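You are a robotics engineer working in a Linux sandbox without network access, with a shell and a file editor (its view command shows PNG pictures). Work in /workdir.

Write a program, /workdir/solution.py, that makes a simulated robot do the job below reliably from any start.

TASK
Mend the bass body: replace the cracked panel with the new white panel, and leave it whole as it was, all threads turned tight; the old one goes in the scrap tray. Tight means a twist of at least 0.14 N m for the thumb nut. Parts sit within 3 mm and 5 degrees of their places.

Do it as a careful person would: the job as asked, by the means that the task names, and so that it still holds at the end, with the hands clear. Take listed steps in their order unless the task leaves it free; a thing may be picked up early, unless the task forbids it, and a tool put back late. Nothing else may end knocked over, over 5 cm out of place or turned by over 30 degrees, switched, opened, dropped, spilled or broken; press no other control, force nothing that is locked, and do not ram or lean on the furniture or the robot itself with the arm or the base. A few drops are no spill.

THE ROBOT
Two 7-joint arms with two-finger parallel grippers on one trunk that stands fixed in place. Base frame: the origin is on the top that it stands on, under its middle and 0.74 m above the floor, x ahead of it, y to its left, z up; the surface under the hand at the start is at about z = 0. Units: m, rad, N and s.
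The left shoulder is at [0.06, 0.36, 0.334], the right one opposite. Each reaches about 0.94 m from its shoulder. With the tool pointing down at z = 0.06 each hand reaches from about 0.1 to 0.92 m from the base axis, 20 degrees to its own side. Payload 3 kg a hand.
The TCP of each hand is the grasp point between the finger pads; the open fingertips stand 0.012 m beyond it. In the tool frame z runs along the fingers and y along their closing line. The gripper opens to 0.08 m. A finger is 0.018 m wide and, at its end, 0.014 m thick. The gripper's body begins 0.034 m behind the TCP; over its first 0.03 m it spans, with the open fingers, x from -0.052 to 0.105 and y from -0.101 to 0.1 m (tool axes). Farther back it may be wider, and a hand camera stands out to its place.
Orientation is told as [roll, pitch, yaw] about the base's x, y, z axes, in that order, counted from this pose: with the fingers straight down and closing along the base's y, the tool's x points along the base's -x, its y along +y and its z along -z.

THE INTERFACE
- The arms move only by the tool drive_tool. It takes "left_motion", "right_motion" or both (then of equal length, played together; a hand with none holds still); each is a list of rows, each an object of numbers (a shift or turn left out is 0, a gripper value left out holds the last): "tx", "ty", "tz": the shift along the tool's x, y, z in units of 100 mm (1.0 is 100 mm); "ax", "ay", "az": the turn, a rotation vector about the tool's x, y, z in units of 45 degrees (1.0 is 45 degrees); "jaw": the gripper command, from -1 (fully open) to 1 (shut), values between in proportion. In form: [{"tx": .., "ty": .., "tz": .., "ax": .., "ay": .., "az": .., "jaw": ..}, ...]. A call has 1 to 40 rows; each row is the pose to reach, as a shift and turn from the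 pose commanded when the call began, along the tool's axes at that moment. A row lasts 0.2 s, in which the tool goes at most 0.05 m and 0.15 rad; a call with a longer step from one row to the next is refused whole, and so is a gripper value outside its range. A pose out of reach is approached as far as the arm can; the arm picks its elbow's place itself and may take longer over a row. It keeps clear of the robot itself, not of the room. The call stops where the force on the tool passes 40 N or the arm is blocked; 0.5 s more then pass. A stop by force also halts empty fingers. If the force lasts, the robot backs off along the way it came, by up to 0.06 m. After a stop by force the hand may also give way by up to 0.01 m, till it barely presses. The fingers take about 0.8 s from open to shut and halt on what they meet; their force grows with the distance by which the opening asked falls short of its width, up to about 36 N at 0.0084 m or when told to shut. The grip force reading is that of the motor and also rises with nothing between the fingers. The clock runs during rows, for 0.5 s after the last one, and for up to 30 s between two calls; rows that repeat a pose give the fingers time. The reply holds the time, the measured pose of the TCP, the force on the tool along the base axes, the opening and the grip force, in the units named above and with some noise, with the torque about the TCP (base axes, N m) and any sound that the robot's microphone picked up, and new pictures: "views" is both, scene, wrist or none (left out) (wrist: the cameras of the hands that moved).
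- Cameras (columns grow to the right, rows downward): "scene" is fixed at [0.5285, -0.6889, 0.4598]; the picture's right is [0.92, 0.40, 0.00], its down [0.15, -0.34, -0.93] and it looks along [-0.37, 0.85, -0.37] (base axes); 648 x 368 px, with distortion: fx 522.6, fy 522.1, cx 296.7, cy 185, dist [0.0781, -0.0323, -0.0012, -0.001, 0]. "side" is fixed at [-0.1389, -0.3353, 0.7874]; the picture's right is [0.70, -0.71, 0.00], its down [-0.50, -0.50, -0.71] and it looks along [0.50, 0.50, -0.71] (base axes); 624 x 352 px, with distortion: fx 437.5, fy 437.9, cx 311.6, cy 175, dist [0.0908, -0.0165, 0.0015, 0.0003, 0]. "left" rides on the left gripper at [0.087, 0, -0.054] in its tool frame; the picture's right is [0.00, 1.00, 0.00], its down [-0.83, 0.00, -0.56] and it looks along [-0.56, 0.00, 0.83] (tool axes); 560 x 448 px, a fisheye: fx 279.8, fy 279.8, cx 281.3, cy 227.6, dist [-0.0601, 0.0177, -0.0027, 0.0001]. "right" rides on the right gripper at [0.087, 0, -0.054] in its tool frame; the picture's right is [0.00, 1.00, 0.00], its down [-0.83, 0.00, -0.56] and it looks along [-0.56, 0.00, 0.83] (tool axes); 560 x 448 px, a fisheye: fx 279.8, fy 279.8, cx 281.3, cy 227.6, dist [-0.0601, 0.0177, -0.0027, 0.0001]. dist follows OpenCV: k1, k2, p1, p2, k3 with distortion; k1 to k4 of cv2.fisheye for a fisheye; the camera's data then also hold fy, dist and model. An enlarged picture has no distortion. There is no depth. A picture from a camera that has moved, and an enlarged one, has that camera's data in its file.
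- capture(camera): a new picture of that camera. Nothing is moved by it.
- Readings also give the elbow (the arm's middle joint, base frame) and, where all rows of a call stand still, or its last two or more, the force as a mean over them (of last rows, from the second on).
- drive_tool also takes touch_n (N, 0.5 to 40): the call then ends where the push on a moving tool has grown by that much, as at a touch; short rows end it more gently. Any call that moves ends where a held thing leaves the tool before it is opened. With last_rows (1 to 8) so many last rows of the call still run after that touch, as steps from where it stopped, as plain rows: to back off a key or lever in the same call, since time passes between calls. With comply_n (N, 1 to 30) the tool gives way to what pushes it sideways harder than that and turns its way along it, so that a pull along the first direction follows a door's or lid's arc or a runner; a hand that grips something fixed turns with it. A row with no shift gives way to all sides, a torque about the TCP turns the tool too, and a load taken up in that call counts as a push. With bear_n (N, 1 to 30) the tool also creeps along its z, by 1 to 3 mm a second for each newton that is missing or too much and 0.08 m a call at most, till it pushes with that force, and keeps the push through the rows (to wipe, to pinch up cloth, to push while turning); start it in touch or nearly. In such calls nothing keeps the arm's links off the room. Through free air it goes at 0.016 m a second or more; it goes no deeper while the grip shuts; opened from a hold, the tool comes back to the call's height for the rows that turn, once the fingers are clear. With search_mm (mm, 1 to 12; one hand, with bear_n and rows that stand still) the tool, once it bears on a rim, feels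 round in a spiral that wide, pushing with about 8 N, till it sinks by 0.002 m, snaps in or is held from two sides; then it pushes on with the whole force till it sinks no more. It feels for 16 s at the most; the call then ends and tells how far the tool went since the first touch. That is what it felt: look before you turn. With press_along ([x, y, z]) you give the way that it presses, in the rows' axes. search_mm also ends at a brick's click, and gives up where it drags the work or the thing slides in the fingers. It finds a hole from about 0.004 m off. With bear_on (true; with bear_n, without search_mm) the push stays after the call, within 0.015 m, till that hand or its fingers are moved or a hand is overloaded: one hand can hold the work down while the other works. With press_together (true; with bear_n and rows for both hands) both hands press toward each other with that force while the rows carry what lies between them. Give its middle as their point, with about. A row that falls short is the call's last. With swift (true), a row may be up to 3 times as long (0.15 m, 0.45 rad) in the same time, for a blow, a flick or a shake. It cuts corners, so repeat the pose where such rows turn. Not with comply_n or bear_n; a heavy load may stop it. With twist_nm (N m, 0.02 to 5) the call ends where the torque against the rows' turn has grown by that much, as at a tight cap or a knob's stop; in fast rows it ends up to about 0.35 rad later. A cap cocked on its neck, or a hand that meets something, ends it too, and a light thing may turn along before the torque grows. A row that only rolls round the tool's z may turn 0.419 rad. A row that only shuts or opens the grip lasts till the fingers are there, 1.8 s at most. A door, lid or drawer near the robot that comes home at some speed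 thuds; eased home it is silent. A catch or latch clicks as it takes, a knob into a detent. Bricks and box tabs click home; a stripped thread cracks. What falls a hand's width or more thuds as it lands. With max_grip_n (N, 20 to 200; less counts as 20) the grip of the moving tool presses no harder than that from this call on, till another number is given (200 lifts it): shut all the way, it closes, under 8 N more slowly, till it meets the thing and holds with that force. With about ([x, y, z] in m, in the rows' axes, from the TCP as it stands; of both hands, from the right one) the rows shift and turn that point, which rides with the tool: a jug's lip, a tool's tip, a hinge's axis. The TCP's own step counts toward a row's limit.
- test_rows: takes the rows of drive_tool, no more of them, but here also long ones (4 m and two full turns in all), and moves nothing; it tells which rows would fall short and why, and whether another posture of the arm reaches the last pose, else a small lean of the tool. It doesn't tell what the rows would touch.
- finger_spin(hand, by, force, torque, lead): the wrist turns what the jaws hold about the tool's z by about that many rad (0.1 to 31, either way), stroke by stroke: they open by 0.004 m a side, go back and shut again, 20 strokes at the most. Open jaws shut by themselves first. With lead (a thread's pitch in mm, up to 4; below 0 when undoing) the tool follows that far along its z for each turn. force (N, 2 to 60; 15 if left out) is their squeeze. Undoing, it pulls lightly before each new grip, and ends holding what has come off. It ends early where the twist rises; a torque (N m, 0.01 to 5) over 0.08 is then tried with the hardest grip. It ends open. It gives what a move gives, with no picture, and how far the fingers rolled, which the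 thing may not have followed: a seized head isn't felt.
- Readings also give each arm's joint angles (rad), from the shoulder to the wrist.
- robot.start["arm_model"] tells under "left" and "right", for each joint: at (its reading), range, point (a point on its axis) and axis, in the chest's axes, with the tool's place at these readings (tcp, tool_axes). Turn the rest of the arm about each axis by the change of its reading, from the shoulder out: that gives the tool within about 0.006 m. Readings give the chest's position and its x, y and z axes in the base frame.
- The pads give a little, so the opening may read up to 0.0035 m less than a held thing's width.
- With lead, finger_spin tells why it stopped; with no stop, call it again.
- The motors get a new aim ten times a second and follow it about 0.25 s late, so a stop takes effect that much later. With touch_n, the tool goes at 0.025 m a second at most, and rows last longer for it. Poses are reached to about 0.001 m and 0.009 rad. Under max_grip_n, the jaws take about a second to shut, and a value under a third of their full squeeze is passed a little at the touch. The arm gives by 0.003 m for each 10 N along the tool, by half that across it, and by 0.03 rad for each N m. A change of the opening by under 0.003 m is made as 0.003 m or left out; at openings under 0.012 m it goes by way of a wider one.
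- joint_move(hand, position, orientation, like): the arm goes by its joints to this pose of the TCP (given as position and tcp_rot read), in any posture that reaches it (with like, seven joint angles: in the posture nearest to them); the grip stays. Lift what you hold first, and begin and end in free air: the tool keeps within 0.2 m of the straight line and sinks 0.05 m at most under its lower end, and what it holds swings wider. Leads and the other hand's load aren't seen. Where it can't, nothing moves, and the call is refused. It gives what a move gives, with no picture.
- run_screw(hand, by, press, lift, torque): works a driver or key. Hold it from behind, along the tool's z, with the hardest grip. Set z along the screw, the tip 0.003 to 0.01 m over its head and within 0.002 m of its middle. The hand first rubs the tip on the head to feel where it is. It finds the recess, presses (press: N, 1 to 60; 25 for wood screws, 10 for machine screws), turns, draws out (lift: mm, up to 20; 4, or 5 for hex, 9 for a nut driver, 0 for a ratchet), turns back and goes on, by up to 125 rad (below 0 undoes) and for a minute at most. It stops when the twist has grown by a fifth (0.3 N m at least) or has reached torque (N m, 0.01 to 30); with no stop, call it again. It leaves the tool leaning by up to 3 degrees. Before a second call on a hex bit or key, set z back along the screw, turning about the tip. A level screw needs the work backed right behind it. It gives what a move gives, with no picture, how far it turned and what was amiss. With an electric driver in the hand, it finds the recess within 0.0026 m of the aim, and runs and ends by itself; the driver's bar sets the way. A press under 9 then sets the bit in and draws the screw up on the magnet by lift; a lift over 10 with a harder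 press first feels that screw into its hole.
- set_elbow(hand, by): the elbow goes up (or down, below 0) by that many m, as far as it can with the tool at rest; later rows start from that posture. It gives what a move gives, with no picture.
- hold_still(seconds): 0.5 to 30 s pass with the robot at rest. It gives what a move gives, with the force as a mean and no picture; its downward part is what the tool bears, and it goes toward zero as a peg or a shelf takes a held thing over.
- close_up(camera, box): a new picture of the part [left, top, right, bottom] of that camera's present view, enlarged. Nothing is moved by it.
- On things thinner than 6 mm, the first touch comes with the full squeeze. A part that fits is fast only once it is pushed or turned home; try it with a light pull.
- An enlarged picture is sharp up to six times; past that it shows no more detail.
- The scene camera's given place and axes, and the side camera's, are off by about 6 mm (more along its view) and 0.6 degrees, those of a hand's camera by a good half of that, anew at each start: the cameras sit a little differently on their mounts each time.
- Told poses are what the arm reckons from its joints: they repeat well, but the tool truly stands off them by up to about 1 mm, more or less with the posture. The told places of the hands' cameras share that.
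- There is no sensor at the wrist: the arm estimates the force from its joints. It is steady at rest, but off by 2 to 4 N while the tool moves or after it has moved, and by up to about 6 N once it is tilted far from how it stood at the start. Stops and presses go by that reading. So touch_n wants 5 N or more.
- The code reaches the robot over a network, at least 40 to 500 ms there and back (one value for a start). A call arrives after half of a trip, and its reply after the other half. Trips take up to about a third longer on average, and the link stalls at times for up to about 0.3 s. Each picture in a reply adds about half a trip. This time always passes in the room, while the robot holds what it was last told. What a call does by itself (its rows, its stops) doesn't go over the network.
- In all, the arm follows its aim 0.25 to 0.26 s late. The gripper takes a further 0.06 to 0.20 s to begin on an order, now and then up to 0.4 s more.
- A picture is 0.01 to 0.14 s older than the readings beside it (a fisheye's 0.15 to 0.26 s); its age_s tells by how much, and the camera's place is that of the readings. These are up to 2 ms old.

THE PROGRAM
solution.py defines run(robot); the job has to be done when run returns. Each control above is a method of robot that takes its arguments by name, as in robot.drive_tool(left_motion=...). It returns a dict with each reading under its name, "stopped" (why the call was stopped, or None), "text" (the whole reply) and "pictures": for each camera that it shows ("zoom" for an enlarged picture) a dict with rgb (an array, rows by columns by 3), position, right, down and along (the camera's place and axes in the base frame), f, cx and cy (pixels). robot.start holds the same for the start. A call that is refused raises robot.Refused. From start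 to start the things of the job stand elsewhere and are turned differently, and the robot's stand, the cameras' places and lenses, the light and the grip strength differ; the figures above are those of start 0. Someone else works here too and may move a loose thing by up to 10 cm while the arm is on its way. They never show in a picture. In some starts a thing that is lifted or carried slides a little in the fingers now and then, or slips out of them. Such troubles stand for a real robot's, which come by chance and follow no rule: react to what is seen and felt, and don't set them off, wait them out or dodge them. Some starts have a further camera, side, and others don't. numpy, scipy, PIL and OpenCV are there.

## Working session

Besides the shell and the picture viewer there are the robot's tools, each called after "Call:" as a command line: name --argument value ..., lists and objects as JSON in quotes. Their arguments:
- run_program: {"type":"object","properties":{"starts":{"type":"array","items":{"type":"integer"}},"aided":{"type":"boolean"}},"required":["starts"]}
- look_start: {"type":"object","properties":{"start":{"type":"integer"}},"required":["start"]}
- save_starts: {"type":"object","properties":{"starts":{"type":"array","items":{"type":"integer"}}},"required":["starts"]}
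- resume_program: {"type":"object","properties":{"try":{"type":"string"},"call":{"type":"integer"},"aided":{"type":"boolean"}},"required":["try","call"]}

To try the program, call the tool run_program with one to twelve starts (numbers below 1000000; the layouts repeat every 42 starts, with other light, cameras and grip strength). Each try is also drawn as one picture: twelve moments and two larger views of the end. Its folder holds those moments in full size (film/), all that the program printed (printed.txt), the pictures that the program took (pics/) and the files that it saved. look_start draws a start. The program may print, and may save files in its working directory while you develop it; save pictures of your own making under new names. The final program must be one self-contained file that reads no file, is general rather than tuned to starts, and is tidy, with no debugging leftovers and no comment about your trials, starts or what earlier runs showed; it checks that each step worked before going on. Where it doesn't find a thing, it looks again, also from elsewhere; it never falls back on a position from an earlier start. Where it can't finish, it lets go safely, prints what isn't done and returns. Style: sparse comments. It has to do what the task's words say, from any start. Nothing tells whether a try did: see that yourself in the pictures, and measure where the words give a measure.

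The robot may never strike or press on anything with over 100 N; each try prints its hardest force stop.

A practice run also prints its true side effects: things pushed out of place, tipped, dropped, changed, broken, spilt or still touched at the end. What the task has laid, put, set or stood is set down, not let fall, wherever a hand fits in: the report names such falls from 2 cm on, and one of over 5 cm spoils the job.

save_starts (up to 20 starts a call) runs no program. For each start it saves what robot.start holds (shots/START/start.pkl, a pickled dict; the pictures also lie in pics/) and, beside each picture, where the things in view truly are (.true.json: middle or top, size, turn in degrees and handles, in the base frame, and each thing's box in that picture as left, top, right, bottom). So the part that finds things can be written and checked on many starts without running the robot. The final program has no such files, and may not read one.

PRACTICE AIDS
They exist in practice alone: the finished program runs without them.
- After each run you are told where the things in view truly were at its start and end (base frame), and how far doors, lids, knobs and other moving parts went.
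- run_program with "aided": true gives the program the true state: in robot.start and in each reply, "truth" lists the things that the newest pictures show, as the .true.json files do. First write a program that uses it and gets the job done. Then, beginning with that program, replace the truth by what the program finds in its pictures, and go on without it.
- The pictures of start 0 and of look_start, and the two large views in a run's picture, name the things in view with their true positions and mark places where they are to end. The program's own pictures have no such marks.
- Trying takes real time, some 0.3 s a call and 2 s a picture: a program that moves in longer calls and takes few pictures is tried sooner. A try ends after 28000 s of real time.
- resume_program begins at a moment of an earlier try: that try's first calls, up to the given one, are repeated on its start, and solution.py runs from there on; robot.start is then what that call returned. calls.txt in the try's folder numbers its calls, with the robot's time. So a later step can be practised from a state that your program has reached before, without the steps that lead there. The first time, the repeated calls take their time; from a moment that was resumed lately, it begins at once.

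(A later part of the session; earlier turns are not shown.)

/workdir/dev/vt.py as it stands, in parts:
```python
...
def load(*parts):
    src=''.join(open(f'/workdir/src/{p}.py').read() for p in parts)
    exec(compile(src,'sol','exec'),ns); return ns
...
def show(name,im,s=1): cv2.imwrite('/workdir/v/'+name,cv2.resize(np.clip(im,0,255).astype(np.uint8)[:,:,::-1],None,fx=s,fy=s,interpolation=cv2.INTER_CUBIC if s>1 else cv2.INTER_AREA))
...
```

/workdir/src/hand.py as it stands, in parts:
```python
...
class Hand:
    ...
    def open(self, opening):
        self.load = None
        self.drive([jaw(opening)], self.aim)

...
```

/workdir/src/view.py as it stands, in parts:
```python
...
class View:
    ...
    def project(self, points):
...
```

```bash
cd /workdir && sed -n 1,520p src/job.py
```

```text
LEFT_SHOULDER = (0.06, 0.36)
BODY_TOP = 0.044
PANEL_MIDDLE = BODY_TOP + 0.004
TRAY_FLOOR = 0.004
GRIP = 0.014  # of the TCP over the foot of what it takes: the fingertips stay 2 mm clear
CARRY = 0.083 + GRIP  # over the posts and knobs
LOOK = 0.12
PITCH = 0.00125
LEAD = PITCH / (2 * math.pi)
STROKE = 4.0
THREAD = 39.5  # rad from the seat till a nut is free
TIGHT = 0.22
NUT_FREE = 0.060  # foot of a nut that rests on its stud
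NUT_JAWS = 0.031
PANEL_WIDTH = 0.042
PANEL_JAWS = 0.049
ALL_WAYS = np.radians([0, 90, -45, 45, -15, 75, -60, 30, 15, -75, 60, -30])
TRIES = 8


class Part:
    """A thing to be moved; way leads over the body to the spot where it waits.

    place is None while it sits on its posts; dropped tells that it may lie anyhow, fell that it left the fingers.
    """

    def __init__(self, shape, post=0, seat=BODY_TOP, way=()):
        self.shape, self.post, self.seat, self.way = shape, post, seat, way
        self.width = 2 * shape.half[1] - 0.001
        self.jaws = self.width + 0.013
        self.place, self.dropped, self.fell = None, False, False
        self.name = shape.name + (f' {post}' if post else '')


def over(place, yaw, z):
    """The pose that puts the hand's camera straight above a place."""
    return pose(at(place, z) + spin(yaw) @ [0.087, 0, 0], yaw)


def on_body(panel, along, inward):
    """A point of the body's top, in mm from the panel's middle."""
    return panel.point(along / 1000, -inward / 1000, -0.004)


def calibrate(hand, panel, poses):
    """Learn how the hand's camera sits from looks at the panel from several sides."""
    views = [hand.look(p) for p in poses if hand.reaches([p])]
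    if len(views) >= 3:
        (panel,), mount = fit(views, [panel], LEVEL, (24, 16, 12, 8, 5, 3, 2), np.zeros(6))
        seen('calibrate', panel); log('MOUNT', mount * 1000, len(views))  #DEV
        if panel.sure > 0.6:
            hand.mount = mount
            return panel, views
    raise Trouble(f'the {hand.side} camera could not be checked on the panel')


def hunt(hand, shape, near, yaw, limits, taken=()):
    """Look for a thing about a place, ever farther off, from pairs of stands within limits of x."""
    floors, count = ((0,), 1) if shape is TRAY else ((BODY_TOP + 0.004, 0), 8) if shape.round else ((0.004, 0.03, 0.06), 2)
    for dx, dy, z in ((0, 0, 0.17 if shape.round else 0.27), (0, 0, 0.3), (0, 0.12, 0.27), (0, -0.12, 0.27), (-0.1, 0, 0.27),
                      (0.1, 0, 0.27), (0, 0.24, 0.31), (0, -0.24, 0.31)):
        middle = near + [dx, dy, 0]
        x = np.clip(middle[0], limits[0] + 0.035, limits[1] - 0.035)
        stands = [pose([x + side, middle[1], z] + spin(yaw) @ [0.02, 0, 0], yaw) for side in (-0.035, 0.035)]
        if not hand.reaches([hand.upright(z)] + stands):
            continue
        hand.move(hand.upright(max(z, hand.aim[2])))
        views = [hand.look(stand) for stand in stands]
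        guesses = [guess for floor in floors for view in views[:1 + shape.round]
                   for guess in search(view, shape, middle, (z * 0.8, z * 0.7), floor + shape.half[2], count)
                   if not any(view.in_line(guess.place, place) for place in taken)]
        found = []
        for guess in sorted(guesses, key=lambda thing: 2 * gap(thing.place, near) * shape.round - thing.sure)[:12]:
            thing = in_any_attitude(views, guess)
            seen('cand', thing)  #DEV
            if thing.sure > 0.6 and thing.foot > -0.006 and not any(views[0].in_line(thing.place, place) for place in taken):
                found.append(thing)
                if thing.sure > 0.8:
                    break
        if found:
            return max(found, key=lambda thing: thing.sure)
    raise Trouble(f'the {shape.name} was not found')


class Controls:
    """The left hand's work: switch tip, knobs and thumb nuts."""

    def __init__(self, hand):
        self.hand, self.panel = hand, None
        self.parts = [Part(TIP, 0, 0.057, [(-50, 38), (42, 40), (85, 172)]),
                      Part(KNOB, 1, 0.062, [(42, 40), (42, 125)]),
                      Part(KNOB, 2, 0.062, [(78, 125)]),
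                      Part(KNOB, 3, 0.062, [(114, 125)]),
                      Part(NUT, 1, 0.052, [(42, 40), (42, 75)]),
                      Part(NUT, 2, 0.052, [(78, 75)]),
                      Part(NUT, 3, 0.052, [(114, 75)])]

    @property
    def yaw(self):
        return nearest(self.panel.yaw, -QUARTER, math.pi)

    def post(self, part):
        return self.panel.point(POSTS[part.post], 0, 0)

    def seated(self, part):
        return at(self.post(part), part.seat + part.shape.half[2])

    def where(self, part):
        return self.seated(part) if part.place is None else part.place

    def above(self, place, z):
        return pose(at(place, z), self.yaw)

    def find_panel(self, shape):
        self.hand.move(self.hand.upright(max(self.hand.aim[2], 0.25)))
        for middle in ([0.30, -0.08], [0.32, -0.22], [0.40, -0.05], [0.32, 0.05]):
            view = self.hand.look(pose(at(middle, 0.30), -QUARTER))
            guesses = search(view, shape, middle, (0.25, 0.25), PANEL_MIDDLE, 3)
            panel = best_fit([view], guesses, LEVEL) if guesses else None
            seen('find_panel', panel)  #DEV
            if panel and panel.sure > 0.5:
                return Thing(shape, panel.place, spin(nearest(panel.yaw, self.panel.yaw if self.panel else QUARTER, math.pi)))
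        raise Trouble(f'the {shape.name} was not found on the body')

    def survey(self):
        self.panel = self.find_panel(OLD_PANEL)
        yaws = self.yaw + np.array([QUARTER, 0, -QUARTER, -2.6])
        self.panel, views = calibrate(self.hand, self.panel, [pose(at(self.panel.place, 0.15), y) for y in yaws])
        ends = fit(views, [Thing(TIP, self.panel.point(u, 0, 0.019)) for u in (POSTS[0], POSTS[-1])], UPRIGHT)
        if ends[1].sure > ends[0].sure:
            self.panel.axes = spin(self.panel.yaw + math.pi)
        self.hand.move(self.above(self.panel.place, 0.15))

    def watch_post(self, part):
        """Look at a post from close by, and follow the body if it has shifted."""
        for _ in range(2):
            stand = self.above(self.post(part) + spin(self.yaw) @ [0.04, 0, 0], LOOK)
            view = self.hand.look(stand, opening=part.jaws)
            panel = best_fit([view], [self.panel], LEVEL * [1, 1, 0, 0, 0, 0.2])
            seen('watch', panel)  #DEV
            if panel.sure > 0.6 and gap(panel.place, self.panel.place) < 0.004:
                self.panel = panel
                return view
            self.panel = self.find_panel(self.panel.shape)
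            self.panel = best_fit([self.hand.look(self.above(self.panel.place, 0.15))], [self.panel], LEVEL)
        raise Trouble('the panel is not seen well on the body')

    def on_post(self, part):
        """The part as seen on its post from two sides, or None."""
        views = [self.watch_post(part), self.hand.look(self.above(self.post(part) - spin(self.yaw) @ [0.012, 0, 0], LOOK))]
        thing = best_fit(views, [Thing(part.shape, self.seated(part) + UP * z) for z in (0, 0.004, 0.008)], LOOSE)
        seen('on post', thing)  #DEV
        return thing if thing.sure > 0.4 and gap(thing.place, self.post(part)) < 0.004 else None

    def find(self, part):
        """Where a loose part is, and how it stands or lies."""
        hand = self.hand
        if not part.dropped:
            guess = Thing(part.shape, at(part.place, BODY_TOP + part.shape.half[2]))
            views = [hand.look(over(guess.place, self.yaw, LOOK), opening=part.jaws), hand.look(self.above(guess.place, LOOK))]
            thing = best_fit(views, [guess], LOOSE)
            seen('standing', thing)  #DEV
            part.dropped = thing.sure < 0.65 or abs(thing.foot - BODY_TOP) > 0.003
        if part.dropped:
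            thing, views = self.track_down(part)
            part.place = thing.place
        if part.shape is KNOB and thing.tilt < 0.15 and views[0].sees_bore(thing):
            thing = best_fit(views, [Thing(KNOB, thing.place, turn([math.pi, 0, 0]))], LOOSE)
        return thing

    def track_down(self, part):
        """Hunt for a part that has strayed, and make sure of it from close by."""
        hand, taken = self.hand, [self.where(p) for p in self.parts if p is not part and p.shape is part.shape]
        for _ in range(3):
            thing = hunt(hand, part.shape, part.place, self.yaw, (0.2, self.panel.place[0] + 0.24), taken)
            taken.append(thing.place)
            x, y, _ = thing.place - self.panel.place
            if x > (0.24 if y < 0.12 else 0.14):
                continue  # too near the wall or the leaflet
            z = max(thing.foot + 0.07, 0.11)
            stands = [self.above(thing.place + spin(self.yaw) @ shift, z)
                      for shift in ([0.087, 0, 0], [0.05, math.copysign(0.045, 0.06 - x), 0], [0, 0, 0])]
            stands = [stand for stand in stands if hand.reaches([stand])]
            if stands:
                hand.move(pose(at(stands[0], hand.aim[2]), self.yaw), opening=part.jaws)
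                views = [hand.look(stand) for stand in stands]
                thing = in_any_attitude(views, thing)
                seen('found', thing)  #DEV
                if thing.sure > 0.55:
                    return thing, views
        raise Trouble(f'the {part.name} was not found')

    def room(self, part, place, yaw):
        """How far the fingers would stay from the posts and the other parts while they grip at a place."""
        rounds = [(self.where(p), p.shape.half[0]) for p in self.parts if p is not part]
        rounds += [(self.panel.point(u, 0, 0), HOLE) for u in POSTS]
        x, y, _ = np.abs((np.array([middle for middle, _ in rounds]) - place) @ spin(yaw)).T
        outside = np.maximum([x - 0.009, np.maximum(part.width / 2 - y, y - part.jaws / 2 - 0.014)], 0)
        return np.min(np.hypot(*outside) - [radius for _, radius in rounds])

    def take(self, part, thing, yaws, slack=0.003):
        """Grip a part, trying the roomiest of these yaws; tells whether the fingers got down."""
        hand = self.hand
        foot = BODY_TOP if abs(thing.foot - BODY_TOP) < 0.003 else thing.foot
        for yaw in sorted(yaws, key=lambda yaw: -min(self.room(part, thing.place, yaw), 0.003))[:4]:
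            high = pose(at(thing.place, max(foot + GRIP + 0.02, CARRY)), yaw)
            hand.move(high, opening=part.jaws)
            if hand.grip(pose(at(thing.place, foot + GRIP), yaw), part.width, slack):
                return True
            hand.move(high)
        return False

    def take_on_post(self, part, thing):
        if not self.take(part, thing, [self.yaw]):
            raise Trouble(f'the fingers have no room at the {part.name}')

    def pick_up(self, part):
        """Lift a loose part upright; tells how far its middle is from the TCP."""
        hand = self.hand
        for _ in range(4):
            thing = self.find(part)
            if thing.tilt < 0.15 and self.take(part, thing, self.yaw + ALL_WAYS):
                offset = (thing.place - hand.pose[:3]) @ axes_of(hand.aim)[:, 0]
                hand.move(hand.upright(CARRY), hand.upright(CARRY, self.yaw), step=0.015)
                return offset * axes_of(hand.aim)[:, 0]
            self.set_upright(part, thing)
        raise Trouble(f'the {part.name} does not stand')

    def set_upright(self, part, thing):
        """Move a part to a clear place; if it lies, grip it anew from a slant and turn it up."""
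        hand, top = self.hand, thing.axes[:, 2]
        lies = 0.55 < thing.tilt < 2.6
        yaws = math.atan2(top[1], top[0]) + (np.array([0, 0.3, -0.3]) if lies else ALL_WAYS)
        slack = max(2 * (thing.place[2] - thing.foot) - 0.006, 0.003)
        if not self.take(part, thing, [nearest(yaw, -QUARTER, math.pi) for yaw in yaws], slack):
            raise Trouble(f'the fingers have no room at the {part.name}')
        bench, high = on_body(self.panel, -90, 178), CARRY + 0.012
        slants = [(-QUARTER, 0.56), (QUARTER, 0.85)]  # the camera leaves less room on its side
        (yaw, lean), (last_yaw, last_lean) = slants[::-1] if lies and axes_of(hand.aim)[:, 0] @ top < 0 else slants
        hand.move(hand.upright(high), pose(at(bench, high), hand.aim[3]), pose(at(bench, high), yaw), step=0.015)
        self.touch_down(pose(at(bench, BODY_TOP + GRIP), yaw))
        if thing.tilt > 0.55:
            hand.open(part.width + 0.005)
            hand.move(pose(at(bench + [0, 0.005, 0], BODY_TOP + 0.016), yaw, (-lean, 0)), rest=1)
            hand.shut(part.width)
            hand.move(raised(hand.aim, 0.015), hand.upright(CARRY), hand.upright(CARRY, last_yaw), step=0.015)
            self.touch_down(pose(at(bench, BODY_TOP + GRIP), last_yaw, (-last_lean, 0)))
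        hand.open(part.jaws)
        part.place, part.dropped = bench, True
        hand.move(raised(hand.aim, 0.04), hand.upright(LOOK + 0.02), hand.upright(LOOK + 0.02, self.yaw))

    def touch_down(self, to):
        self.hand.move(raised(to, 0.016), step=0.02)
        if not self.hand.move(raised(to, -0.008), step=0.002, touch=5):
            raise Trouble('a part found no rest on the body')

    def stand(self, part):
        """Carry the held part to its spot on the body and set it down."""
        hand, way = self.hand, [on_body(self.panel, *point) for point in part.way]
        way = way if gap(hand.aim, self.post(part)) < 0.02 else way[-1:]
        hand.move(hand.upright(CARRY), *[self.above(point, CARRY) for point in way], step=0.02)
        self.touch_down(self.above(way[-1], BODY_TOP + GRIP))
        hand.open(part.jaws)
        guess = Thing(part.shape, way[-1] + UP * part.shape.half[2])
        thing = best_fit([hand.look(hand.upright(LOOK))], [guess], UPRIGHT)
        seen('stood', thing)  #DEV
        part.place, part.dropped = thing.place, thing.sure < 0.5
        if part.dropped:
            raise Trouble(f'the {part.name} does not stand')

    def strokes(self, part, count, way):
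        """Turn a nut stroke by stroke; way 1 tightens, and ends early where the nut is felt to bind."""
        hand, post, binds = self.hand, self.post(part), 0
        x, y = post[:2] - LEFT_SHOULDER
        start = math.atan2(y, x) - 0.8 + way * STROKE / 2  # centred in the wrist's range
        z = part.seat + GRIP + (way > 0) * STROKE * LEAD
        hand.open(NUT_JAWS)
        hand.settle(pose(at(post, z), hand.aim[3]), step=0.005)
        for _ in range(count):
            hand.roll(hand.aim[3] - start, hand.aim[2] - z, before=[jaw(NUT_JAWS)], after=[{}, {}, jaw(0)])
            if abs(hand.opening - part.width) > 0.003:
                raise Trouble(f'the fingers do not hold the {part.name}')
            binds += hand.roll(way * STROKE, way * STROKE * LEAD, **({'twist_nm': 0.3} if way > 0 else {}))
            if binds > 1:
                break

    def unscrew(self, part):
        hand = self.hand
        for count in (math.ceil(THREAD / STROKE), 1, 2, 4, 6):
            self.strokes(part, count, -1)
            hand.roll(hand.aim[3] - self.yaw + 1.5, hand.aim[2] - NUT_FREE - GRIP, before=[jaw(NUT_JAWS)], after=[{}])
            hand.shut(part.width)
            hand.roll(-1.5, -1.5 * LEAD)
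            if not hand.move(raised(hand.aim, 0.008), step=0.002, touch=9):
                return
        raise Trouble(f'the {part.name} does not come off')

    def screw_on(self, part):
        hand = self.hand
        self.strokes(part, int(THREAD / STROKE - 0.7), 1)
        for _ in range(5):
            hand.open(NUT_JAWS)
            hand.roll(hand.aim[3] - self.yaw)
            hand.settle(self.above(self.post(part), part.seat + GRIP + 0.002), step=0.005)
            stopped = hand.call('finger_spin', hand=hand.side, by=10, force=15, torque=TIGHT, lead=PITCH * 1000)
            hand.aim = hand.pose
            if 'torque asked' in stopped:
                hand.roll(hand.aim[3] - self.yaw)
                hand.settle(self.above(self.post(part), part.seat + GRIP), step=0.005)
                hand.shut(part.width)
                hand.roll(0.9, step=0.08, after=[{}])  # a last nip; the pads slip before the thread can suffer
                return
        raise Trouble(f'the {part.name} does not get tight')

    def take_off(self, part):
        hand = self.hand
        thing = self.on_post(part)
        if thing or (part.place is None and part.shape is NUT):
            part.place = None
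            if part.shape is NUT:
                hand.move(self.above(self.post(part), CARRY))
                self.unscrew(part)
            else:
                self.take_on_post(part, Thing(part.shape, at(thing.place, self.seated(part)[2])))
            hand.move(hand.upright(CARRY - 0.005), step=0.005)
            if hand.read('ft_force')[2] < -12:
                hand.move(hand.upright(part.seat + GRIP), step=0.005)
                raise Trouble(f'the {part.name} does not come off')
            part.place = hand.aim[:3]
        elif part.place is None:
            raise Trouble(f'the {part.name} is not seen on its post')
        else:
            self.pick_up(part)
        self.stand(part)

    def bring(self, part):
        """Pick a loose part up and hold it just over its post."""
        hand = self.hand
        place = self.post(part) - self.pick_up(part)
        way = [] if part.dropped else [on_body(self.panel, *point) for point in part.way[-2::-1]]
        hand.move(*[self.above(point, CARRY) for point in way + [place]], step=0.02)
        hand.settle(self.above(place, CARRY - 0.003))

    def put_on(self, part):
        hand = self.hand
        if part.dropped or part.place is None:
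            thing = self.on_post(part)
        else:
            thing, _ = None, self.watch_post(part)
        if not thing:
            if part.place is None:
                part.place, part.dropped = self.post(part), True
            self.bring(part)
        if part.shape is NUT:
            if not thing:
                self.lower_nut(part)
            part.place = None
            self.screw_on(part)
        else:
            if thing:
                self.take_on_post(part, thing)
            self.press(part)
        fast = part.shape is NUT or hand.heard('snap')
        hand.open(part.jaws)
        hand.move(hand.upright(LOOK), hand.upright(LOOK, self.yaw))
        thing = self.on_post(part)
        if thing.foot > part.seat + 0.004 if thing else not fast:
            raise Trouble(f'the {part.name} is not seated')

    def lower_nut(self, part):
        hand, entered = self.hand, NUT_FREE + GRIP + 0.007
        hand.move(hand.upright(NUT_FREE + GRIP - 0.002), step=0.002, touch=6)
        if hand.pose[2] > entered:
            hand.probe(8)
        log('THREAD', part.name, hand.pose[2])  #DEV
        if hand.pose[2] > entered:
            raise Trouble(f'the {part.name} does not go onto its post')

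    def press(self, part):
        hand, home = self.hand, part.seat + GRIP
        hand.move(hand.upright(home - 0.02), step=0.002, touch=22)
        log('THREAD', part.name, hand.pose[2], hand.heard('snap'))  #DEV
        if not hand.heard('snap'):
            hand.probe(28)
            log('THREAD', 'probe', hand.pose[2], hand.heard('snap'))  #DEV
        if hand.heard('snap') or hand.pose[2] < home + 0.005:
            part.place = None
        if not hand.heard('snap') and hand.pose[2] > home + 0.001:
            raise Trouble(f'the {part.name} does not snap home')

    def recover(self, part=None):
        """After a trouble: leave the hand empty and clear of the work."""
        hand = self.hand
        if hand.load and part.place is not None:
            self.stand(part)
        hand.open(max(hand.opening + 0.004, part.jaws if part else 0))
        hand.move(raised(hand.aim, 0.02), hand.upright(max(hand.aim[2] + 0.02, LOOK)))
        if part:
            hand.move(hand.upright(hand.aim[2], self.yaw))

    def back_off(self):
        """Rise, and keep from the wall behind the table."""
        aim = self.hand.aim
        self.hand.move(self.hand.upright(0.36), pose([min(aim[0], 0.42), aim[1], 0.36], aim[3]))

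    def make_room(self):
        self.hand.move(self.hand.upright(0.2), pose([0.42, 0.30, 0.38], 0), pose([0.36, 0.60, 0.42], 0))

    def stand_clear(self):
        self.hand.move(self.hand.upright(0.2))

    def come_back(self):
        self.panel.shape = NEW_PANEL
        self.hand.move(pose([0.42, 0.30, 0.38], 0), self.above(self.panel.place, 0.25))


class Panels:
    """The right hand's work: the two panels. posts is the pose that a panel has on the body."""

    def __init__(self, hand, controls):
        self.hand, self.controls = hand, controls
        self.old, self.new = Part(OLD_PANEL), Part(NEW_PANEL)
        self.posts = self.tray = self.held = self.taken_at = None

    def survey(self):
        rough = self.controls.panel
        near, panel = rough.place + [0.045, 0.045, 0], Thing(OLD_PANEL, rough.place, spin(nearest(rough.yaw, QUARTER, math.pi)))
        self.hand.move(pose(at(near, 0.25), 0))
        poses = [pose(at(near, 0.16), panel.yaw + a) for a in (-QUARTER, 0, QUARTER)]
        self.posts, _ = calibrate(self.hand, panel, poses + [over(panel.place, panel.yaw, 0.15)])
        self.new.place = self.posts.point(0.29, 0.03, 0)
        self.tray = self.find(TRAY, self.posts.point(0.32, -0.1, 0))

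    def find(self, shape, near):
        if self.hand.aim[0] < 0.3:
            self.hand.move(self.hand.upright(0.135), pose([0.3, self.hand.aim[1], 0.135], self.hand.aim[3]))
        thing = hunt(self.hand, shape, near, QUARTER, (0.3, self.posts.place[0] + 0.2))
        if thing.axes[1, 0] < 0:
            thing.axes = thing.axes @ spin(math.pi)
        seen('found', thing)  #DEV
        return thing

    def in_tray(self):
        return Thing(OLD_PANEL, at(self.tray.place, TRAY_FLOOR + 0.004), self.tray.axes, POSTS)

    def bench(self):
        """A clear place on the body where a panel can be laid and gripped anew."""
        return Thing(NEW_PANEL, on_body(self.controls.panel, -40, 190) + UP * 0.004, self.posts.axes, POSTS)

    def holding(self, panel, along):
        """The tool's pose on a panel, so far along it from its middle; it follows a sideways tilt only part way."""
        roll = math.atan2(panel.axes[2, 1], panel.axes[2, 2])
        axes = panel.axes @ turn([np.clip(roll, -0.35, 0.35) - roll, 0, 0])
        return pose_of(panel.point(along, 0, 0) + axes[:, 2] * (GRIP - 0.004), axes @ DOWN, QUARTER)

    def placing(self, goal):
        """The tool's pose that brings the held panel to a goal."""
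        axes = goal.axes @ self.held.axes.T
        return pose_of(goal.place - axes @ self.held.place, axes, QUARTER)

    def approach(self, grip):
        """The way down to a grip, which keeps the wrist off the other shoulder."""
        return [pose([max(grip[0], 0.3), grip[1], 0.135], grip[3]), pose(at(grip, 0.135), grip[3], grip[4:])]

    def can_hold(self, along, *panels):
        grips = [self.holding(panel, along) for panel in panels]
        margins = [pose(at(p, z) + [-0.002, side, 0], p[3], p[4:])
                   for p in grips for side in (0.005, -0.005) for z in (0.135, p[2] - 0.004, 0.135)]
        return self.hand.reaches(self.approach(grips[0]) + margins)

    def take(self, part, panel, goal, play):
        """Look closely at a panel and lift it, if possible with a hold that also serves the goal (tells whether so)."""
        hand, blocked = self.hand, []
        for _ in range(4):
            holds = sorted(np.arange(-0.072, 0.073, 0.012), key=lambda a: abs(a) - 3 * min([abs(a - b) for b in blocked] or [0]))
            holds = [a for a in holds if all(abs(a - b) > 0.02 for b in blocked)]
            along, serves = next(((a, len(ends) > 1) for ends in ([panel, goal], [panel]) for a in holds
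                                  if self.can_hold(a, *ends)), (None, False))
            if along is None:
                break
            hand.move(self.approach(self.holding(panel, along))[0], opening=PANEL_JAWS)
            views = []
            for height, side in ((0.11, 0.04 * part.dropped), (0.045, 0)):
                grip = self.holding(panel, along)
                views.append(hand.look(grip + [side, 0, min(height, 0.16 - grip[2]), 0, 0, 0]))
                before, panel = panel, best_fit(views, [panel], play, WIDE)
                seen('take', panel)  #DEV
                if panel.sure < 0.55 or gap(panel.place, before.place) > 0.012:
                    part.place, part.dropped = before.place, True
                    raise Trouble(f'the {part.name} is not where it was')
            if self.taken_at is None:
                self.posts = panel
            part.place, self.taken_at = panel.place, self.holding(panel, along)
            self.held = Thing(part.shape, [along, 0, GRIP - 0.004], DOWN, POSTS)
            if hand.grip(self.taken_at, PANEL_WIDTH):
                hand.move(raised(hand.aim, 0.012), hand.upright(max(CARRY, hand.aim[2] + 0.035)), step=0.006)
                return serves
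            blocked.append(along)
            hand.move(raised(hand.aim, 0.02), self.approach(hand.aim)[1])
        raise Trouble(f'the {part.name} cannot be gripped where it lies')

    def watch_held(self, to, via=()):
        """Go to a pose and measure there how the panel sits in the tool."""
        view = self.hand.look(*via, to, step=0.025)
        now = self.hand.pose
        axes = axes_of(now)
        guess = Thing(self.held.shape, now[:3] + axes @ self.held.place, axes @ self.held.axes, POSTS)
        best = best_fit([view], [guess], IN_HAND, WIDE)
        if best.sure < 0.8:
            best = best_fit([view], [guess.shifted(np.array([u, 0, 0, 0, pitch, 0])) for u in (0, -0.008, 0.008, -0.016, 0.016)
                                     for pitch in (0, -0.15, 0.15)], IN_HAND, WIDE)
        seen('held', best)  #DEV
        if best.sure < 0.5:
            raise Trouble(f'the {best.shape.name} is not seen well in the hand')
        self.held = Thing(best.shape, axes.T @ (best.place - now[:3]), axes.T @ best.axes, POSTS)
        return view

    def lay(self, part, goal):
```

```bash
cd /workdir && sed -n 520,662p src/job.py; echo ------; cat src/dev.py; echo ------; cat src/t9.py; echo -----; cat src/t8.py; echo ----; cat src/sab.py
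```

```text
    def lay(self, part, goal):
        """Set the held panel down at a goal; tells whether it is seen to lie there."""
        hand, down = self.hand, self.placing(goal)
        hand.move(pose(at(down, hand.aim[2]), down[3], down[4:]), raised(down, 0.035), step=0.025)
        if not hand.move(raised(down, -0.01), step=0.003, touch=6) or hand.pose[2] > down[2] + 0.014:
            raise Trouble(f'the {part.name} found no rest')
        hand.open(PANEL_JAWS)
        panel = best_fit([hand.look(raised(hand.aim, 0.1))], [Thing(part.shape, goal.place, goal.axes, POSTS)], TILTED, WIDE)
        seen('laid', panel)  #DEV
        part.place, part.dropped = goal.place, True
        return panel.sure > 0.5 and gap(panel.place, goal.place) < 0.015 and abs(panel.place[2] - goal.place[2]) < 0.005

    def may_stay(self, part, panel, goal, margins):
        """Whether a panel lies at its goal; one that fell there is first set down anew."""
        fell, part.fell = part.fell, False
        return not fell and np.all(np.abs((panel.place - goal.place) @ goal.axes) < margins)

    def scrap(self, part):
        if self.taken_at is None:
            if part.dropped:
                panel = self.find(part.shape, part.place)
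                self.posts = Thing(part.shape, at(panel.place, PANEL_MIDDLE), spin(panel.yaw))
            self.take(part, self.posts, self.in_tray(), LEVEL)
        else:
            panel = self.find(part.shape, part.place)
            if gap(panel.place, self.tray.place) > 0.2:
                self.tray = self.find(TRAY, self.tray.place)
            if self.may_stay(part, panel, self.in_tray(), (0.03, 0.03, 0.006)):
                return
            if not self.take(part, panel, self.in_tray(), FREE):
                raise Trouble(f'the {part.name} needs another hold')
        past_body = self.placing(self.posts.shifted(np.array([0.235, -0.015, 0, 0, 0, 0])))
        hover = raised(self.placing(self.in_tray()), 0.042)
        turning = past_body if gap(self.taken_at, self.posts.place) < 0.08 else hover
        view = self.watch_held(hover, via=[pose(at(turning, self.hand.aim[2]), turning[3])])
        tray = best_fit([view], [self.tray], LEVEL * [0, 1, 0, 0, 0, 1], WIDE)  # only its long sides show
        seen('tray', tray)  #DEV
        if tray.sure < 0.25 or gap(tray.place, self.tray.place) > 0.008:
            raise Trouble('the scrap tray is not where it was')
        if not self.lay(part, self.in_tray()):
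            raise Trouble(f'the {part.name} does not lie in the tray')

    def mount(self, part):
        hand, panel = self.hand, self.find(part.shape, part.place)
        if panel.tilt < 0.03 and self.may_stay(part, panel, self.posts, (0.003, 0.003, 0.004)):
            return
        if not self.take(part, panel, self.posts, FREE if part.dropped else TILTED):
            raise Trouble(f'the {part.name} needs another hold')
        hover = CARRY - GRIP - BODY_TOP
        for shift in ((0, 0), (0, 0), (0.001, 0), (-0.001, 0), (0, 0.001), (0, -0.001), (0.003, 0), (-0.003, 0)):
            self.watch_held(raised(self.placing(self.posts), hover))
            down = self.placing(self.posts.shifted(np.array([*shift, 0, 0, 0, 0])))
            hand.settle(raised(down, hover - 0.004))
            hand.move(raised(down, -0.006), step=0.002, touch=7)
            log('INSERT', shift, hand.pose[2] - down[2])  #DEV
            if hand.pose[2] < down[2] + 0.004:
                break
            hand.move(raised(down, hover), step=0.01)
        else:
            raise Trouble(f'the {part.name} does not go over the posts')
        hand.open(PANEL_JAWS + 0.004)
        part.place, part.dropped = self.posts.place, True
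        views = [hand.look(raised(hand.aim, 0.045)), hand.look(raised(hand.aim, 0.06))]
        panel = best_fit(views, [Thing(part.shape, self.posts.place, self.posts.axes)], TILTED)
        seen('mounted', panel)  #DEV
        if panel.sure < 0.6 or np.linalg.norm(panel.place - self.posts.place) > 0.003:
            raise Trouble(f'the {part.name} does not lie on the body')

    def recover(self, part=None):
        """After a trouble: leave the hand empty and clear of the work."""
        hand = self.hand
        if hand.load and np.linalg.norm(hand.aim[:3] - self.taken_at[:3]) > 0.008:
            hand.move(pose(at(hand.aim, max(hand.aim[2], CARRY)), hand.aim[3], hand.aim[4:]), step=0.01)
            self.lay(part, self.bench())
        hand.open(max(hand.opening + 0.004, PANEL_JAWS))
        hand.move(raised(hand.aim, 0.01), hand.upright(max(hand.aim[2], 0.135)))
        if part and part.place is not None:
            part.dropped = True

    def make_room(self):
        self.hand.move(self.hand.upright(0.36), pose([0.45, -0.48, 0.36], 0))
        self.hand.call('set_elbow', hand=self.hand.side, by=0.2)  # out of the other arm's way


def attempt(worker, step, *part):
    """Do a step, and after a trouble clear up and try again from what is then seen."""
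    trouble = None
    for _ in range(TRIES):
        try:
            if trouble:
                print(f'Trying again, as {trouble}.')
                worker.recover(*part)
            if isinstance(trouble, Wound):
                worker.hand.unwind()
            return step(*part)
        except Trouble as new_trouble:
            trouble = new_trouble
            log('TROUBLE', step.__name__, trouble)  #DEV
            if isinstance(trouble, Slipped):
                part[0].place, part[0].dropped, part[0].fell = worker.hand.aim[:3], True, True
    raise trouble


def withdraw(hand):
    """Set down whatever is held, let go and rise."""
    try:
        if hand.load:
            hand.move(pose(at(hand.aim, 0.012), hand.aim[3], hand.aim[4:]), step=0.004, touch=6)
    except Trouble:
        pass
    try:
        hand.open(min(hand.opening + 0.008, 0.08))
        hand.move(hand.upright(max(hand.aim[2], 0.135)))
    except Trouble as trouble:
        print('The hand is not clear:', trouble)


def plan(robot):
    controls = Controls(Hand(robot, 'left'))
    panels = Panels(Hand(robot, 'right'), controls)
    return [('', controls, controls.back_off), ('', panels, panels.make_room), ('find the body', controls, controls.survey),
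            *[(f'take off the {p.name}', controls, controls.take_off, p) for p in controls.parts],
            ('', controls, controls.make_room), ('find the scrap tray', panels, panels.survey),
            ('scrap the cracked panel', panels, panels.scrap, panels.old),
            ('fit the white panel', panels, panels.mount, panels.new),
            ('', panels, panels.make_room), ('', controls, controls.come_back),
            *[(f'put on the {p.name}', controls, controls.put_on, p) for p in reversed(controls.parts)],
            ('', controls, controls.stand_clear)]


def run(robot):
    steps = plan(robot)
    while steps:
        _, worker, *step = steps[0]
        try:
            attempt(worker, *step)
        except Exception as trouble:
            withdraw(worker.hand)
            print(f'Stopped, as {trouble}. Not done:', '; '.join(words for words, *_ in steps if words) or 'raise the hand')
            return
        steps.pop(0)
        _SAB['n'] = 0  #DEV
    print('Done.')
------


_LOG = open('log.txt', 'w')
_N = [0]
_T = {}
def log(*a):
    _LOG.write(' '.join(str(np.round(x, 4).tolist()) if isinstance(x, (np.ndarray, float, np.floating)) else str(x) for x in a) + '\n'); _LOG.flush()
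def trace_test(r):
    _N[0] += 1; log(f'  #{_N[0]} test', r['text'][:150])
def trace(h, name, args):
    r = h.reply; _N[0] += 1
    a = {k: v for k, v in args.items() if not k.endswith('motion') and k != 'hand'}
    heard = [l[:140] for l in r['text'].split('\n') if 'heard' in l or 'short' in l]
    p = h.pose; held = ''
    ts = [t for t in r.get('truth', []) if 'centre' in t]
    if ts:
        t = min(ts, key=lambda t: np.linalg.norm(np.array(t['centre']) - p[:3] + [0, 0, 0.008]))
        if h.load: held = f"HELD {t['name']} {np.round(axes_of(p).T @ (t['centre'] - p[:3]) * 1000).astype(int).tolist()} y{t['yaw']:.0f} t{t['tilt']}"
        _T['all'] = ts
    log(f"  #{_N[0]} t{r['time_s']} {h.side[0]}", p[:3], np.round(p[3:], 3), 'F', h.read('ft_force'), 'Mz', h.read('moment')[2], 'op', h.opening, h.read('finger_force'), *a.values(), str(r['stopped'] or '')[:90], heard or '', held)
def seen(tag, t):
    if t is None: return log('SEE', tag, None)
    ts = [k for k in _T.get('all', []) if k['name'] == t.shape.name]; e = ''
    if ts:
        k = min(ts, key=lambda k: np.linalg.norm(k['centre'] - t.place)); e = f"err {np.round((t.place - k['centre']) * 1000, 1).tolist()} true yaw {k['yaw']} tilt {k['tilt']}"
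    log('SEE', tag, t.shape.name, t.place, 'yaw', round(math.degrees(t.yaw), 1), 'tilt', round(math.degrees(math.acos(min(1, t.axes[2, 2])))), 'sure', round(t.sure, 2), 'sw', round(getattr(t, 'swell', 0), 2), e)
_SAB = {'left': 0, 'right': 0, 'n': 0, 'rng': np.random.default_rng()}
def sabotage(h, rows, touch):
    if not h.load or _SAB['n'] >= (2 if h.side == 'left' else 3):
        return
    hits = np.flatnonzero(_SAB['rng'].random(len(rows)) < _SAB[h.side] * (0.3 if touch else 1))
    if len(hits) == 0:
        return
    _SAB['n'] += 1
    k = hits[0]; log('SABOTAGE row', k, 'of', len(rows))
    rows = rows[:k + 1]
    h.call('drive_tool', **{h.side + '_motion': rows}, **({'touch_n': touch} if touch else {}))
    h.load = None
    h.call('drive_tool', **{h.side + '_motion': [jaw(h.opening + 0.006)]})
    h.call('hold_still', seconds=1.0)
    p = h.pose
    near = [t for t in h.reply.get('truth', []) if 'centre' in t and 'body' not in t['name'] and 'tray' not in t['name'] and gap(t['centre'], p) < 0.12]
    log('FELL', [(t['name'][:7], t['centre'], t['yaw'], t['tilt']) for t in sorted(near, key=lambda t: gap(t['centre'], p))[:2]])
    h.aim = p
    raise Slipped('a part slipped from the fingers')
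------


import pickle
_KEEP = []
_look = Hand.look
def _keep_look(self, *a, **k):
    v = _look(self, *a, **k)
    if len(_KEEP) < 12:
        p = dict(self.reply['pictures'][self.side]); _KEEP.append((p, v.fingers_apart, self.reply.get('truth')))
    return v
Hand.look = _keep_look

def drop_test(c, part, n, rng, step):
    h = c.hand
    try:
        c.bring(part)
        low = {TIP: 0.088, KNOB: 0.09, NUT: 0.083}[part.shape]
        d = on_body(c.panel, *part.way[0]) - c.post(part); d[2] = 0
        off = d / np.linalg.norm(d) * rng.choice([0, rng.uniform(0, 0.008), rng.uniform(0.004, 0.03)]) + [*rng.normal(0, 0.001, 2), 0]
        z = rng.uniform(low, CARRY) if np.linalg.norm(off) < 0.004 else rng.uniform(0.092, CARRY)
        h.move(c.above(c.post(part) + off, z))
    except Trouble as t:
        log('SETUP FAILED', t); part.place, part.dropped = h.aim[:3], True
        attempt(c, step, part); return
    h.load = None
    h.call('drive_tool', left_motion=[jaw(h.opening + 0.006)]); h.call('hold_still', seconds=1.0)
    near = [t for t in h.reply.get('truth', []) if t['name'] == part.shape.name]
    t = min(near, key=lambda t: gap(t['centre'], h.aim))
    log('FELL', n, part.name, np.round((t['centre'] - c.post(part)) * 1000).tolist(), t['yaw'], t['tilt'])
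    part.place, part.dropped, part.fell = h.aim[:3], True, True
    slip, t0 = part.place.copy(), h.reply['time_s']
    _KEEP.clear()
    try:
        c.recover(part); attempt(c, step, part); log('RESULT', n, 'ok', round(h.reply['time_s'] - t0))
    except Trouble as tr:
        log('RESULT', n, 'FAILED', tr); raise
    finally:
        pickle.dump(dict(looks=list(_KEEP), mount=h.mount, slip=slip, name=part.shape.name, fell=t), open(f'drop{n}.pkl', 'wb'))

def run(robot):
    steps = plan(robot); c = steps[0][1]; rng = np.random.default_rng(); n = 0
    for _, worker, *step in steps[:10]:
        attempt(worker, *step)
        if len(step) > 1:
            for _ in range(3 if step[1].shape is NUT else 1):
                n += 1
                try:
                    drop_test(c, step[1], n, rng, c.take_off)
                except Trouble as t:
                    print('failed', n, t); return
    print('ok')
-----


def run(robot):
    c = Controls(Hand(robot, 'left')); h = c.hand
    h.mount = np.array(MOUNT) / 1000
    c.panel = Thing(OLD_PANEL, [0.2045, -0.0615, 0.048], spin(QUARTER))
    for p in c.parts[:5]:
        p.place = on_body(c.panel, *p.way[-1])
    try:
        c.put_on(c.parts[4])
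    except Trouble as t:
        print('failed', t)
MOUNT = [0.3325, 2.9002, 0.079, -11.2802, 0.9566, 0.0983]
----


_SAB.update(left=0.02, right=0.03)
TRIES = 9
```

```bash
cd /workdir && ls dev runs | head -150; cat dev/vt.py; echo ----; cat dev/vn.py; echo ---; cat dev/drops.sh dev/sum.sh dev/ctx.sh dev/nuts.py; nproc; free -g
```

```text
dev:
base.py
col.py
ctx.sh
drops.sh
ex1.py
ex10.py
ex2.py
ex3.py
ex4.py
ex5.py
ex6.py
ex7.py
ex8.py
ex9.py
ex9b.py
final_a.py
fl1.py
fl2.py
kin.py
map.py
nu1.py
nuts.py
sl.py
sum.sh
tr1.py
tr2.py
tr3.py
tri.py
v1.py
v120.py
v120b.py
v2.py
v3.py
vn.py
vt.py

runs:
002_start1
005_start0
006_start0
007_start0
008_start0
009_start0
010_start0
011_start0
012_start0
013_start0
014_start0
015_start0
015_start10
015_start13
015_start29
015_start3
015_start7
016_start0
017_start0
018_start11
018_start13
018_start16
018_start19
018_start29
018_start3
018_start33
018_start36
018_start38
018_start40
018_start6
018_start8
019_start8
020_start11
020_start19
020_start29
020_start6
021_start13
022_start11
022_start19
022_start20
022_start21
022_start24
022_start28
022_start29
022_start31
022_start38
022_start4
022_start40
022_start8
023_start8
024_start3
024_start8
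025_start8
026_start13
027_start13
028_start11
028_start28
028_start29
028_start38
029_start29
030_start29
031_start46
031_start47
031_start48
031_start49
031_start50
031_start51
031_start52
031_start53
031_start54
031_start55
031_start56
031_start57
032_start58
032_start59
032_start60
032_start61
032_start62
032_start63
032_start64
032_start65
033_start66
033_start67
033_start68
033_start69
033_start70
033_start71
033_start72
033_start73
034_start74
034_start75
034_start76
034_start77
034_start78
034_start79
034_start80
034_start81
035_start100
035_start101
035_start102
035_start103
035_start104
035_start105
035_start106
035_start107
035_start108
035_start109
035_start110
035_start111
036_start112
036_start113
036_start114
import json,glob,re,sys,pickle
import numpy as np, cv2
ns={}
def load(*parts):
    src=''.join(open(f'/workdir/src/{p}.py').read() for p in parts)
    exec(compile(src,'sol','exec'),ns); return ns
def pic(path):
    d=json.load(open(path[:-4]+'.json')); d['rgb']=cv2.imread(path)[:,:,::-1].copy(); return d
def show(name,im,s=1): cv2.imwrite('/workdir/v/'+name,cv2.resize(np.clip(im,0,255).astype(np.uint8)[:,:,::-1],None,fx=s,fy=s,interpolation=cv2.INTER_CUBIC if s>1 else cv2.INTER_AREA))
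def draw(v,things,s=3,box=None,edges=True):
    im=cv2.resize(np.clip(v.rgb,0,255).astype(np.uint8),None,fx=s,fy=s,interpolation=cv2.INTER_CUBIC)
    allp=[]
    for t in things:
        _,px,_=v.outline(t); allp.append(px)
        for p in px: cv2.circle(im,tuple(np.int32(((p+.5)*s-.5)*16)),14,(255,0,255),-1,cv2.LINE_AA,4)
        if edges:
            for p in v.edges(t,2)[1]: cv2.circle(im,tuple(np.int32(((p+.5)*s-.5)*16)),14,(0,255,0),-1,cv2.LINE_AA,4)
    if box is not None:
        c=v.project(things[0].place); x,y=np.clip(c-box,0,np.array(v.rgb.shape[1::-1])-2*box).astype(int); im=im[y*s:(y+2*box)*s,x*s:(x+2*box)*s]
    return im
def start_truth(s):
    T={}
    for f in glob.glob(f'/workdir/shots/{s%42}/pics/*.true.json'):
        for t in json.load(open(f))['things']:
            if 'centre' in t: T[t['name']]=t
    P=np.array(T['bass body']['centre'])+[-.095,.077,.01]
    return T,P
----
import sys,os; sys.path.insert(0,'dev')
from vt import *
S=load('hand','view'); S['log']=lambda *a:None
ims=[]
for run,n,k in (('113',5,5),('113',5,6),('113',6,5),('122',7,5),('122',5,5),('122',5,6),('104',7,5),('116',5,3)):
    d=pickle.load(open(f'runs/041_start{run}/drop{n}.pkl','rb')); p,fa,T=d['looks'][min(k,len(d['looks'])-1)]
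    v=S['View'](p,d['mount'],fa); c=v.project(np.array(d['fell']['centre'])).astype(int); x,y=np.clip(c-40,0,[480,368])
    im=cv2.resize(v.rgb[y:y+80,x:x+80],None,fx=3,fy=3,interpolation=cv2.INTER_CUBIC); cv2.putText(im,f"{run} t{d['fell']['tilt']}",(3,18),0,.6,(255,255,255),1); ims.append(im)
show('m.png',np.vstack([np.hstack(ims[i:i+4]) for i in (0,4)]))
---
#!/bin/bash
for d in runs/$1_start${2:-*}; do echo "== $d $(tail -1 $d/printed.txt | cut -c1-50)"; grep -n "FELL\|TROUBLE" $d/log.txt | grep -v "slipped" | sed "s/, /,/g; s/TROUBLE //; s/),(.*//; s/FELL \[(//; s/'//g; s/)\]//" | cut -c1-90 | tr '\n' ';'; echo; done
#!/bin/bash
# usage: sum.sh runprefix
for d in runs/$1_start*; do echo "== $d $(tail -1 $d/printed.txt | cut -c1-150)"; grep -n "TROUBLE\|Traceback" $d/log.txt | cut -c1-100 | tr '\n' ';'; grep -c "INSERT" $d/log.txt; grep -o "heard: [a-z ,]*" $d/log.txt | sort | uniq -c | tr -s ' \n' ' '; echo; done
#!/bin/bash
# usage: ctx.sh run pattern before after [nth]
f=runs/$1/log.txt; L=$(grep -n "$2" $f | sed -n "${5:-1}p" | cut -d: -f1); sed -n "$((L-$3)),$((L+$4))p" $f | sed 's/stopped in row \([0-9]*\) ([a-z]* hand): /STOP\1 /; s/the force on the tool changed by as much as was asked; the c*/touch/; s/, /,/g; s/  */ /g' | cut -c1-${W:-200}
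import glob,re,sys
for f in sorted(sum([glob.glob(f'runs/{p}_start*/log.txt') for p in sys.argv[1:]],[])):
    L=open(f).read().splitlines(); out=[]; ff=''
    for i,l in enumerate(L):
        if 'rose to the torque' in L[i] and i+5<len(L):
            y0=None
            for j in range(i,max(0,i-70),-1):
                if L[j].startswith('THREAD thumb'):
                    y0=re.search(r'y(-?\d+) t',L[j-1]); break
            y1=re.search(r'y(-?\d+) t',L[i+4]); mz=[float(re.search(r'Mz (\S+)',L[i+k]).group(1)) for k in (3,4,5) if 'Mz' in L[i+k]]
            ff=re.search(r'op \S+ (\S+)',L[i+3]).group(1)
            if y0 and y1 and len(mz)==3: out.append(f"{y0.group(1)}>{y1.group(1)}({int(y0.group(1))-int(y1.group(1))},{mz[1]-mz[2]:.2f})")
            else: out.append('?')
    print(f[5:16],ff,*out)
2
               total        used        free      shared  buff/cache   available
Mem:               3           0           3           0           0           3
Swap:              0           0           0
```

```bash
cd /workdir && cat > dev/dl.py <<'EOF'
import sys,glob,re; sys.path.insert(0,'dev')
from vt import *
def drops(pat='041'):
    for f in sorted(glob.glob(f'/workdir/runs/{pat}_start*/drop*.pkl'),key=lambda f:[int(x) for x in re.findall(r'\d+',f)]):
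        d=pickle.load(open(f,'rb')); d['id']='_'.join(re.findall(r'\d+',f)); yield d
if __name__=='__main__':
    for d in drops():
        t=d['fell']; print(d['id'],d['name'],np.round((np.array(t['centre'])-d['slip'])*1000).astype(int).tolist(),round(t['centre'][2]*1000),t['tilt'],len(d['looks']),end=' | ')
    print(d['looks'][0][2][:3], d['looks'][0][0].keys())
EOF
python3 dev/dl.py; grep -h "THREAD thumb" runs/03[56]*/log.txt | awk '{print $5}' | sort | uniq -c | tr '\n' ' '
```

```text
041_100_1 switch tip [38, 18, -45] 52 107 12 | 041_100_2 dome knob [2, 2, -19] 72 0 3 | 041_100_3 dome knob [-11, 44, -24] 71 0 12 | 041_100_4 dome knob [13, 6, -41] 54 89 12 | 041_100_5 thumb nut [0, 0, -22] 64 0 3 | 041_100_6 thumb nut [0, -2, -28] 64 0 3 | 041_100_7 thumb nut [1, -1, -23] 64 0 3 | 041_100_8 thumb nut [1, 2, -25] 64 0 3 | 041_100_9 thumb nut [0, 2, -24] 64 0 3 | 041_100_10 thumb nut [46, 11, -46] 48 0 8 | 041_100_11 thumb nut [19, 8, -40] 54 145 8 | 041_100_12 thumb nut [2, -2, -40] 54 145 12 | 041_104_1 switch tip [-21, -42, -42] 51 87 12 | 041_104_2 dome knob [1, 0, -34] 61 0 8 | 041_104_3 dome knob [-10, 44, -25] 71 0 12 | 041_104_4 dome knob [15, 0, -42] 54 88 12 | 041_104_5 thumb nut [-1, 1, -28] 64 0 3 | 041_104_6 thumb nut [27, 14, -40] 54 90 12 | 041_104_7 thumb nut [12, 22, -40] 56 0 8 | 041_104_8 thumb nut [-2, -2, -27] 64 0 3 | 041_104_9 thumb nut [1, -2, -20] 64 0 8 | 041_104_10 thumb nut [0, 0, -24] 72 0 12 | 041_104_11 thumb nut [25, 8, -45] 48 180 8 | 041_104_12 thumb nut [22, -1, -42] 53 32 12 | 041_107_1 switch tip [2, -14, -34] 59 89 12 | 041_107_2 dome knob [-3, 42, -24] 71 0 12 | 041_107_3 dome knob [15, 1, -43] 54 88 12 | 041_107_4 dome knob [1, 0, -24] 72 0 3 | 041_107_5 thumb nut [-3, 4, -30] 62 90 12 | 041_107_6 thumb nut [-6, 3, -32] 62 90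 12 | 041_113_1 switch tip [1, -53, -44] 51 90 12 | 041_113_2 dome knob [-1, 0, -25] 72 0 3 | 041_113_3 dome knob [-1, 0, -25] 72 0 3 | 041_113_4 dome knob [44, 32, -39] 54 88 12 | 041_113_5 thumb nut [15, 15, -34] 56 180 8 | 041_113_6 thumb nut [2, 3, -40] 56 180 8 | 041_113_7 thumb nut [-1, 0, -36] 56 180 12 | 041_116_1 switch tip [8, 7, -38] 59 89 12 | 041_116_2 dome knob [6, 25, -34] 61 180 12 | 041_116_3 dome knob [-6, 45, -25] 71 0 8 | 041_116_4 dome knob [2, 5, -18] 75 60 12 | 041_116_5 thumb nut [0, 1, -38] 56 0 8 | 041_116_6 thumb nut [-1, -1, -23] 64 0 12 | 041_119_1 switch tip [-1, -14, -31] 60 109 3 | 041_119_2 dome knob [0, 0, -21] 72 0 3 | 041_119_3 dome knob [14, 0, -42] 54 88 12 | 041_119_4 dome knob [16, 0, -42] 54 88 12 | 041_119_5 thumb nut [0, -3, -23] 64 0 3 | 041_119_6 thumb nut [-1, 0, -28] 64 0 3 | 041_119_7 thumb nut [-1, 0, -19] 64 0 3 | 041_119_8 thumb nut [21, 22, -42] 54 144 8 | 041_120_1 switch tip [3, 1, -14] 79 6 12 | 041_122_1 switch tip [0, -15, -28] 60 107 12 | 041_122_2 dome knob [13, 9, -32] 62 88 12 | 041_122_3 dome knob [0, 0, -24] 72 0 3 | 041_122_4 dome knob [40, 35, -39] 54 88 12 | 041_122_5 thumb nut [-1, -1, -39] 56 0 8 | 041_122_6 thumb nut [0, -2, -21] 64 0 3 | 041_122_7 thumb nut [12, 21, -40] 56 180 8 | 041_122_8 thumb nut [1, 0, -30] 64 0 3 | 041_122_9 thumb nut [-3, 0, -24] 64 0 3 | 041_122_10 thumb nut [24, 10, -44] 52 156 8 | 041_122_11 thumb nut [-1, -1, -20] 64 0 3 | 041_122_12 thumb nut [6, 3, -35] 62 90 12 | 041_122_13 thumb nut [1, 1, -20] 64 0 3 | [{'name': 'white panel', 'centre': [0.173, 0.225, 0.012], 'size': [0.192, 0.042, 0.008], 'yaw': -90.0, 'tilt': 0, 'foot_top_z': [0.008, 0.016]}, {'name': 'thumb nut', 'centre': [0.201, 0.012, 0.064], 'size': [0.022, 0.021, 0.008], 'yaw': -179.0, 'tilt': 0, 'foot_top_z':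 [0.059, 0.068]}, {'name': 'dome knob', 'centre': [0.322, 0.051, 0.053], 'size': [0.021, 0.021, 0.018], 'yaw': 104.0, 'tilt': 0, 'foot_top_z': [0.044, 0.062]}] dict_keys(['position', 'right', 'down', 'along', 'f', 'cx', 'cy', 'fy', 'dist', 'model', 'age_s', 'rgb'])
      1 0.0726       1 0.0727       1 0.0729       3 0.073       4 0.0731       3 0.0732       4 0.0733       4 0.0734       2 0.0735       3 0.0736       2 0.0738       1 0.0739       1 0.0741       1 0.0742       2 0.0743       2 0.0746       1 0.0748 
```

```bash
cd /workdir && cat > dev/vn2.py <<'EOF'
import sys,os; sys.path.insert(0,'dev')
from dl import *
S=load('hand','view'); S['log']=lambda *a:None
ims=[]
for d in drops():
    t=d['fell']
    if d['name']!='thumb nut' or len(d['looks'])<8: continue
    row=[]
    for k in (0,2):
        p,fa,T=d['looks'][k]
        v=S['View'](p,d['mount'],fa); c=v.project(np.array(t['centre'])).astype(int); x,y=np.clip(c-36,0,[488,376])
        im=cv2.resize(v.rgb[y:y+72,x:x+72],None,fx=2,fy=2,interpolation=cv2.INTER_CUBIC); cv2.putText(im,f"{d['id'][4:]} t{t['tilt']}",(3,12),0,.4,(255,255,255),1); row.append(im)
    ims.append(np.hstack(row))
while len(ims)%4: ims.append(ims[0]*0)
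show('m.png',np.vstack([np.hstack(ims[i:i+4]) for i in range(0,len(ims),4)]))
EOF
python3 dev/vn2.py
```

```text
(no output)
```

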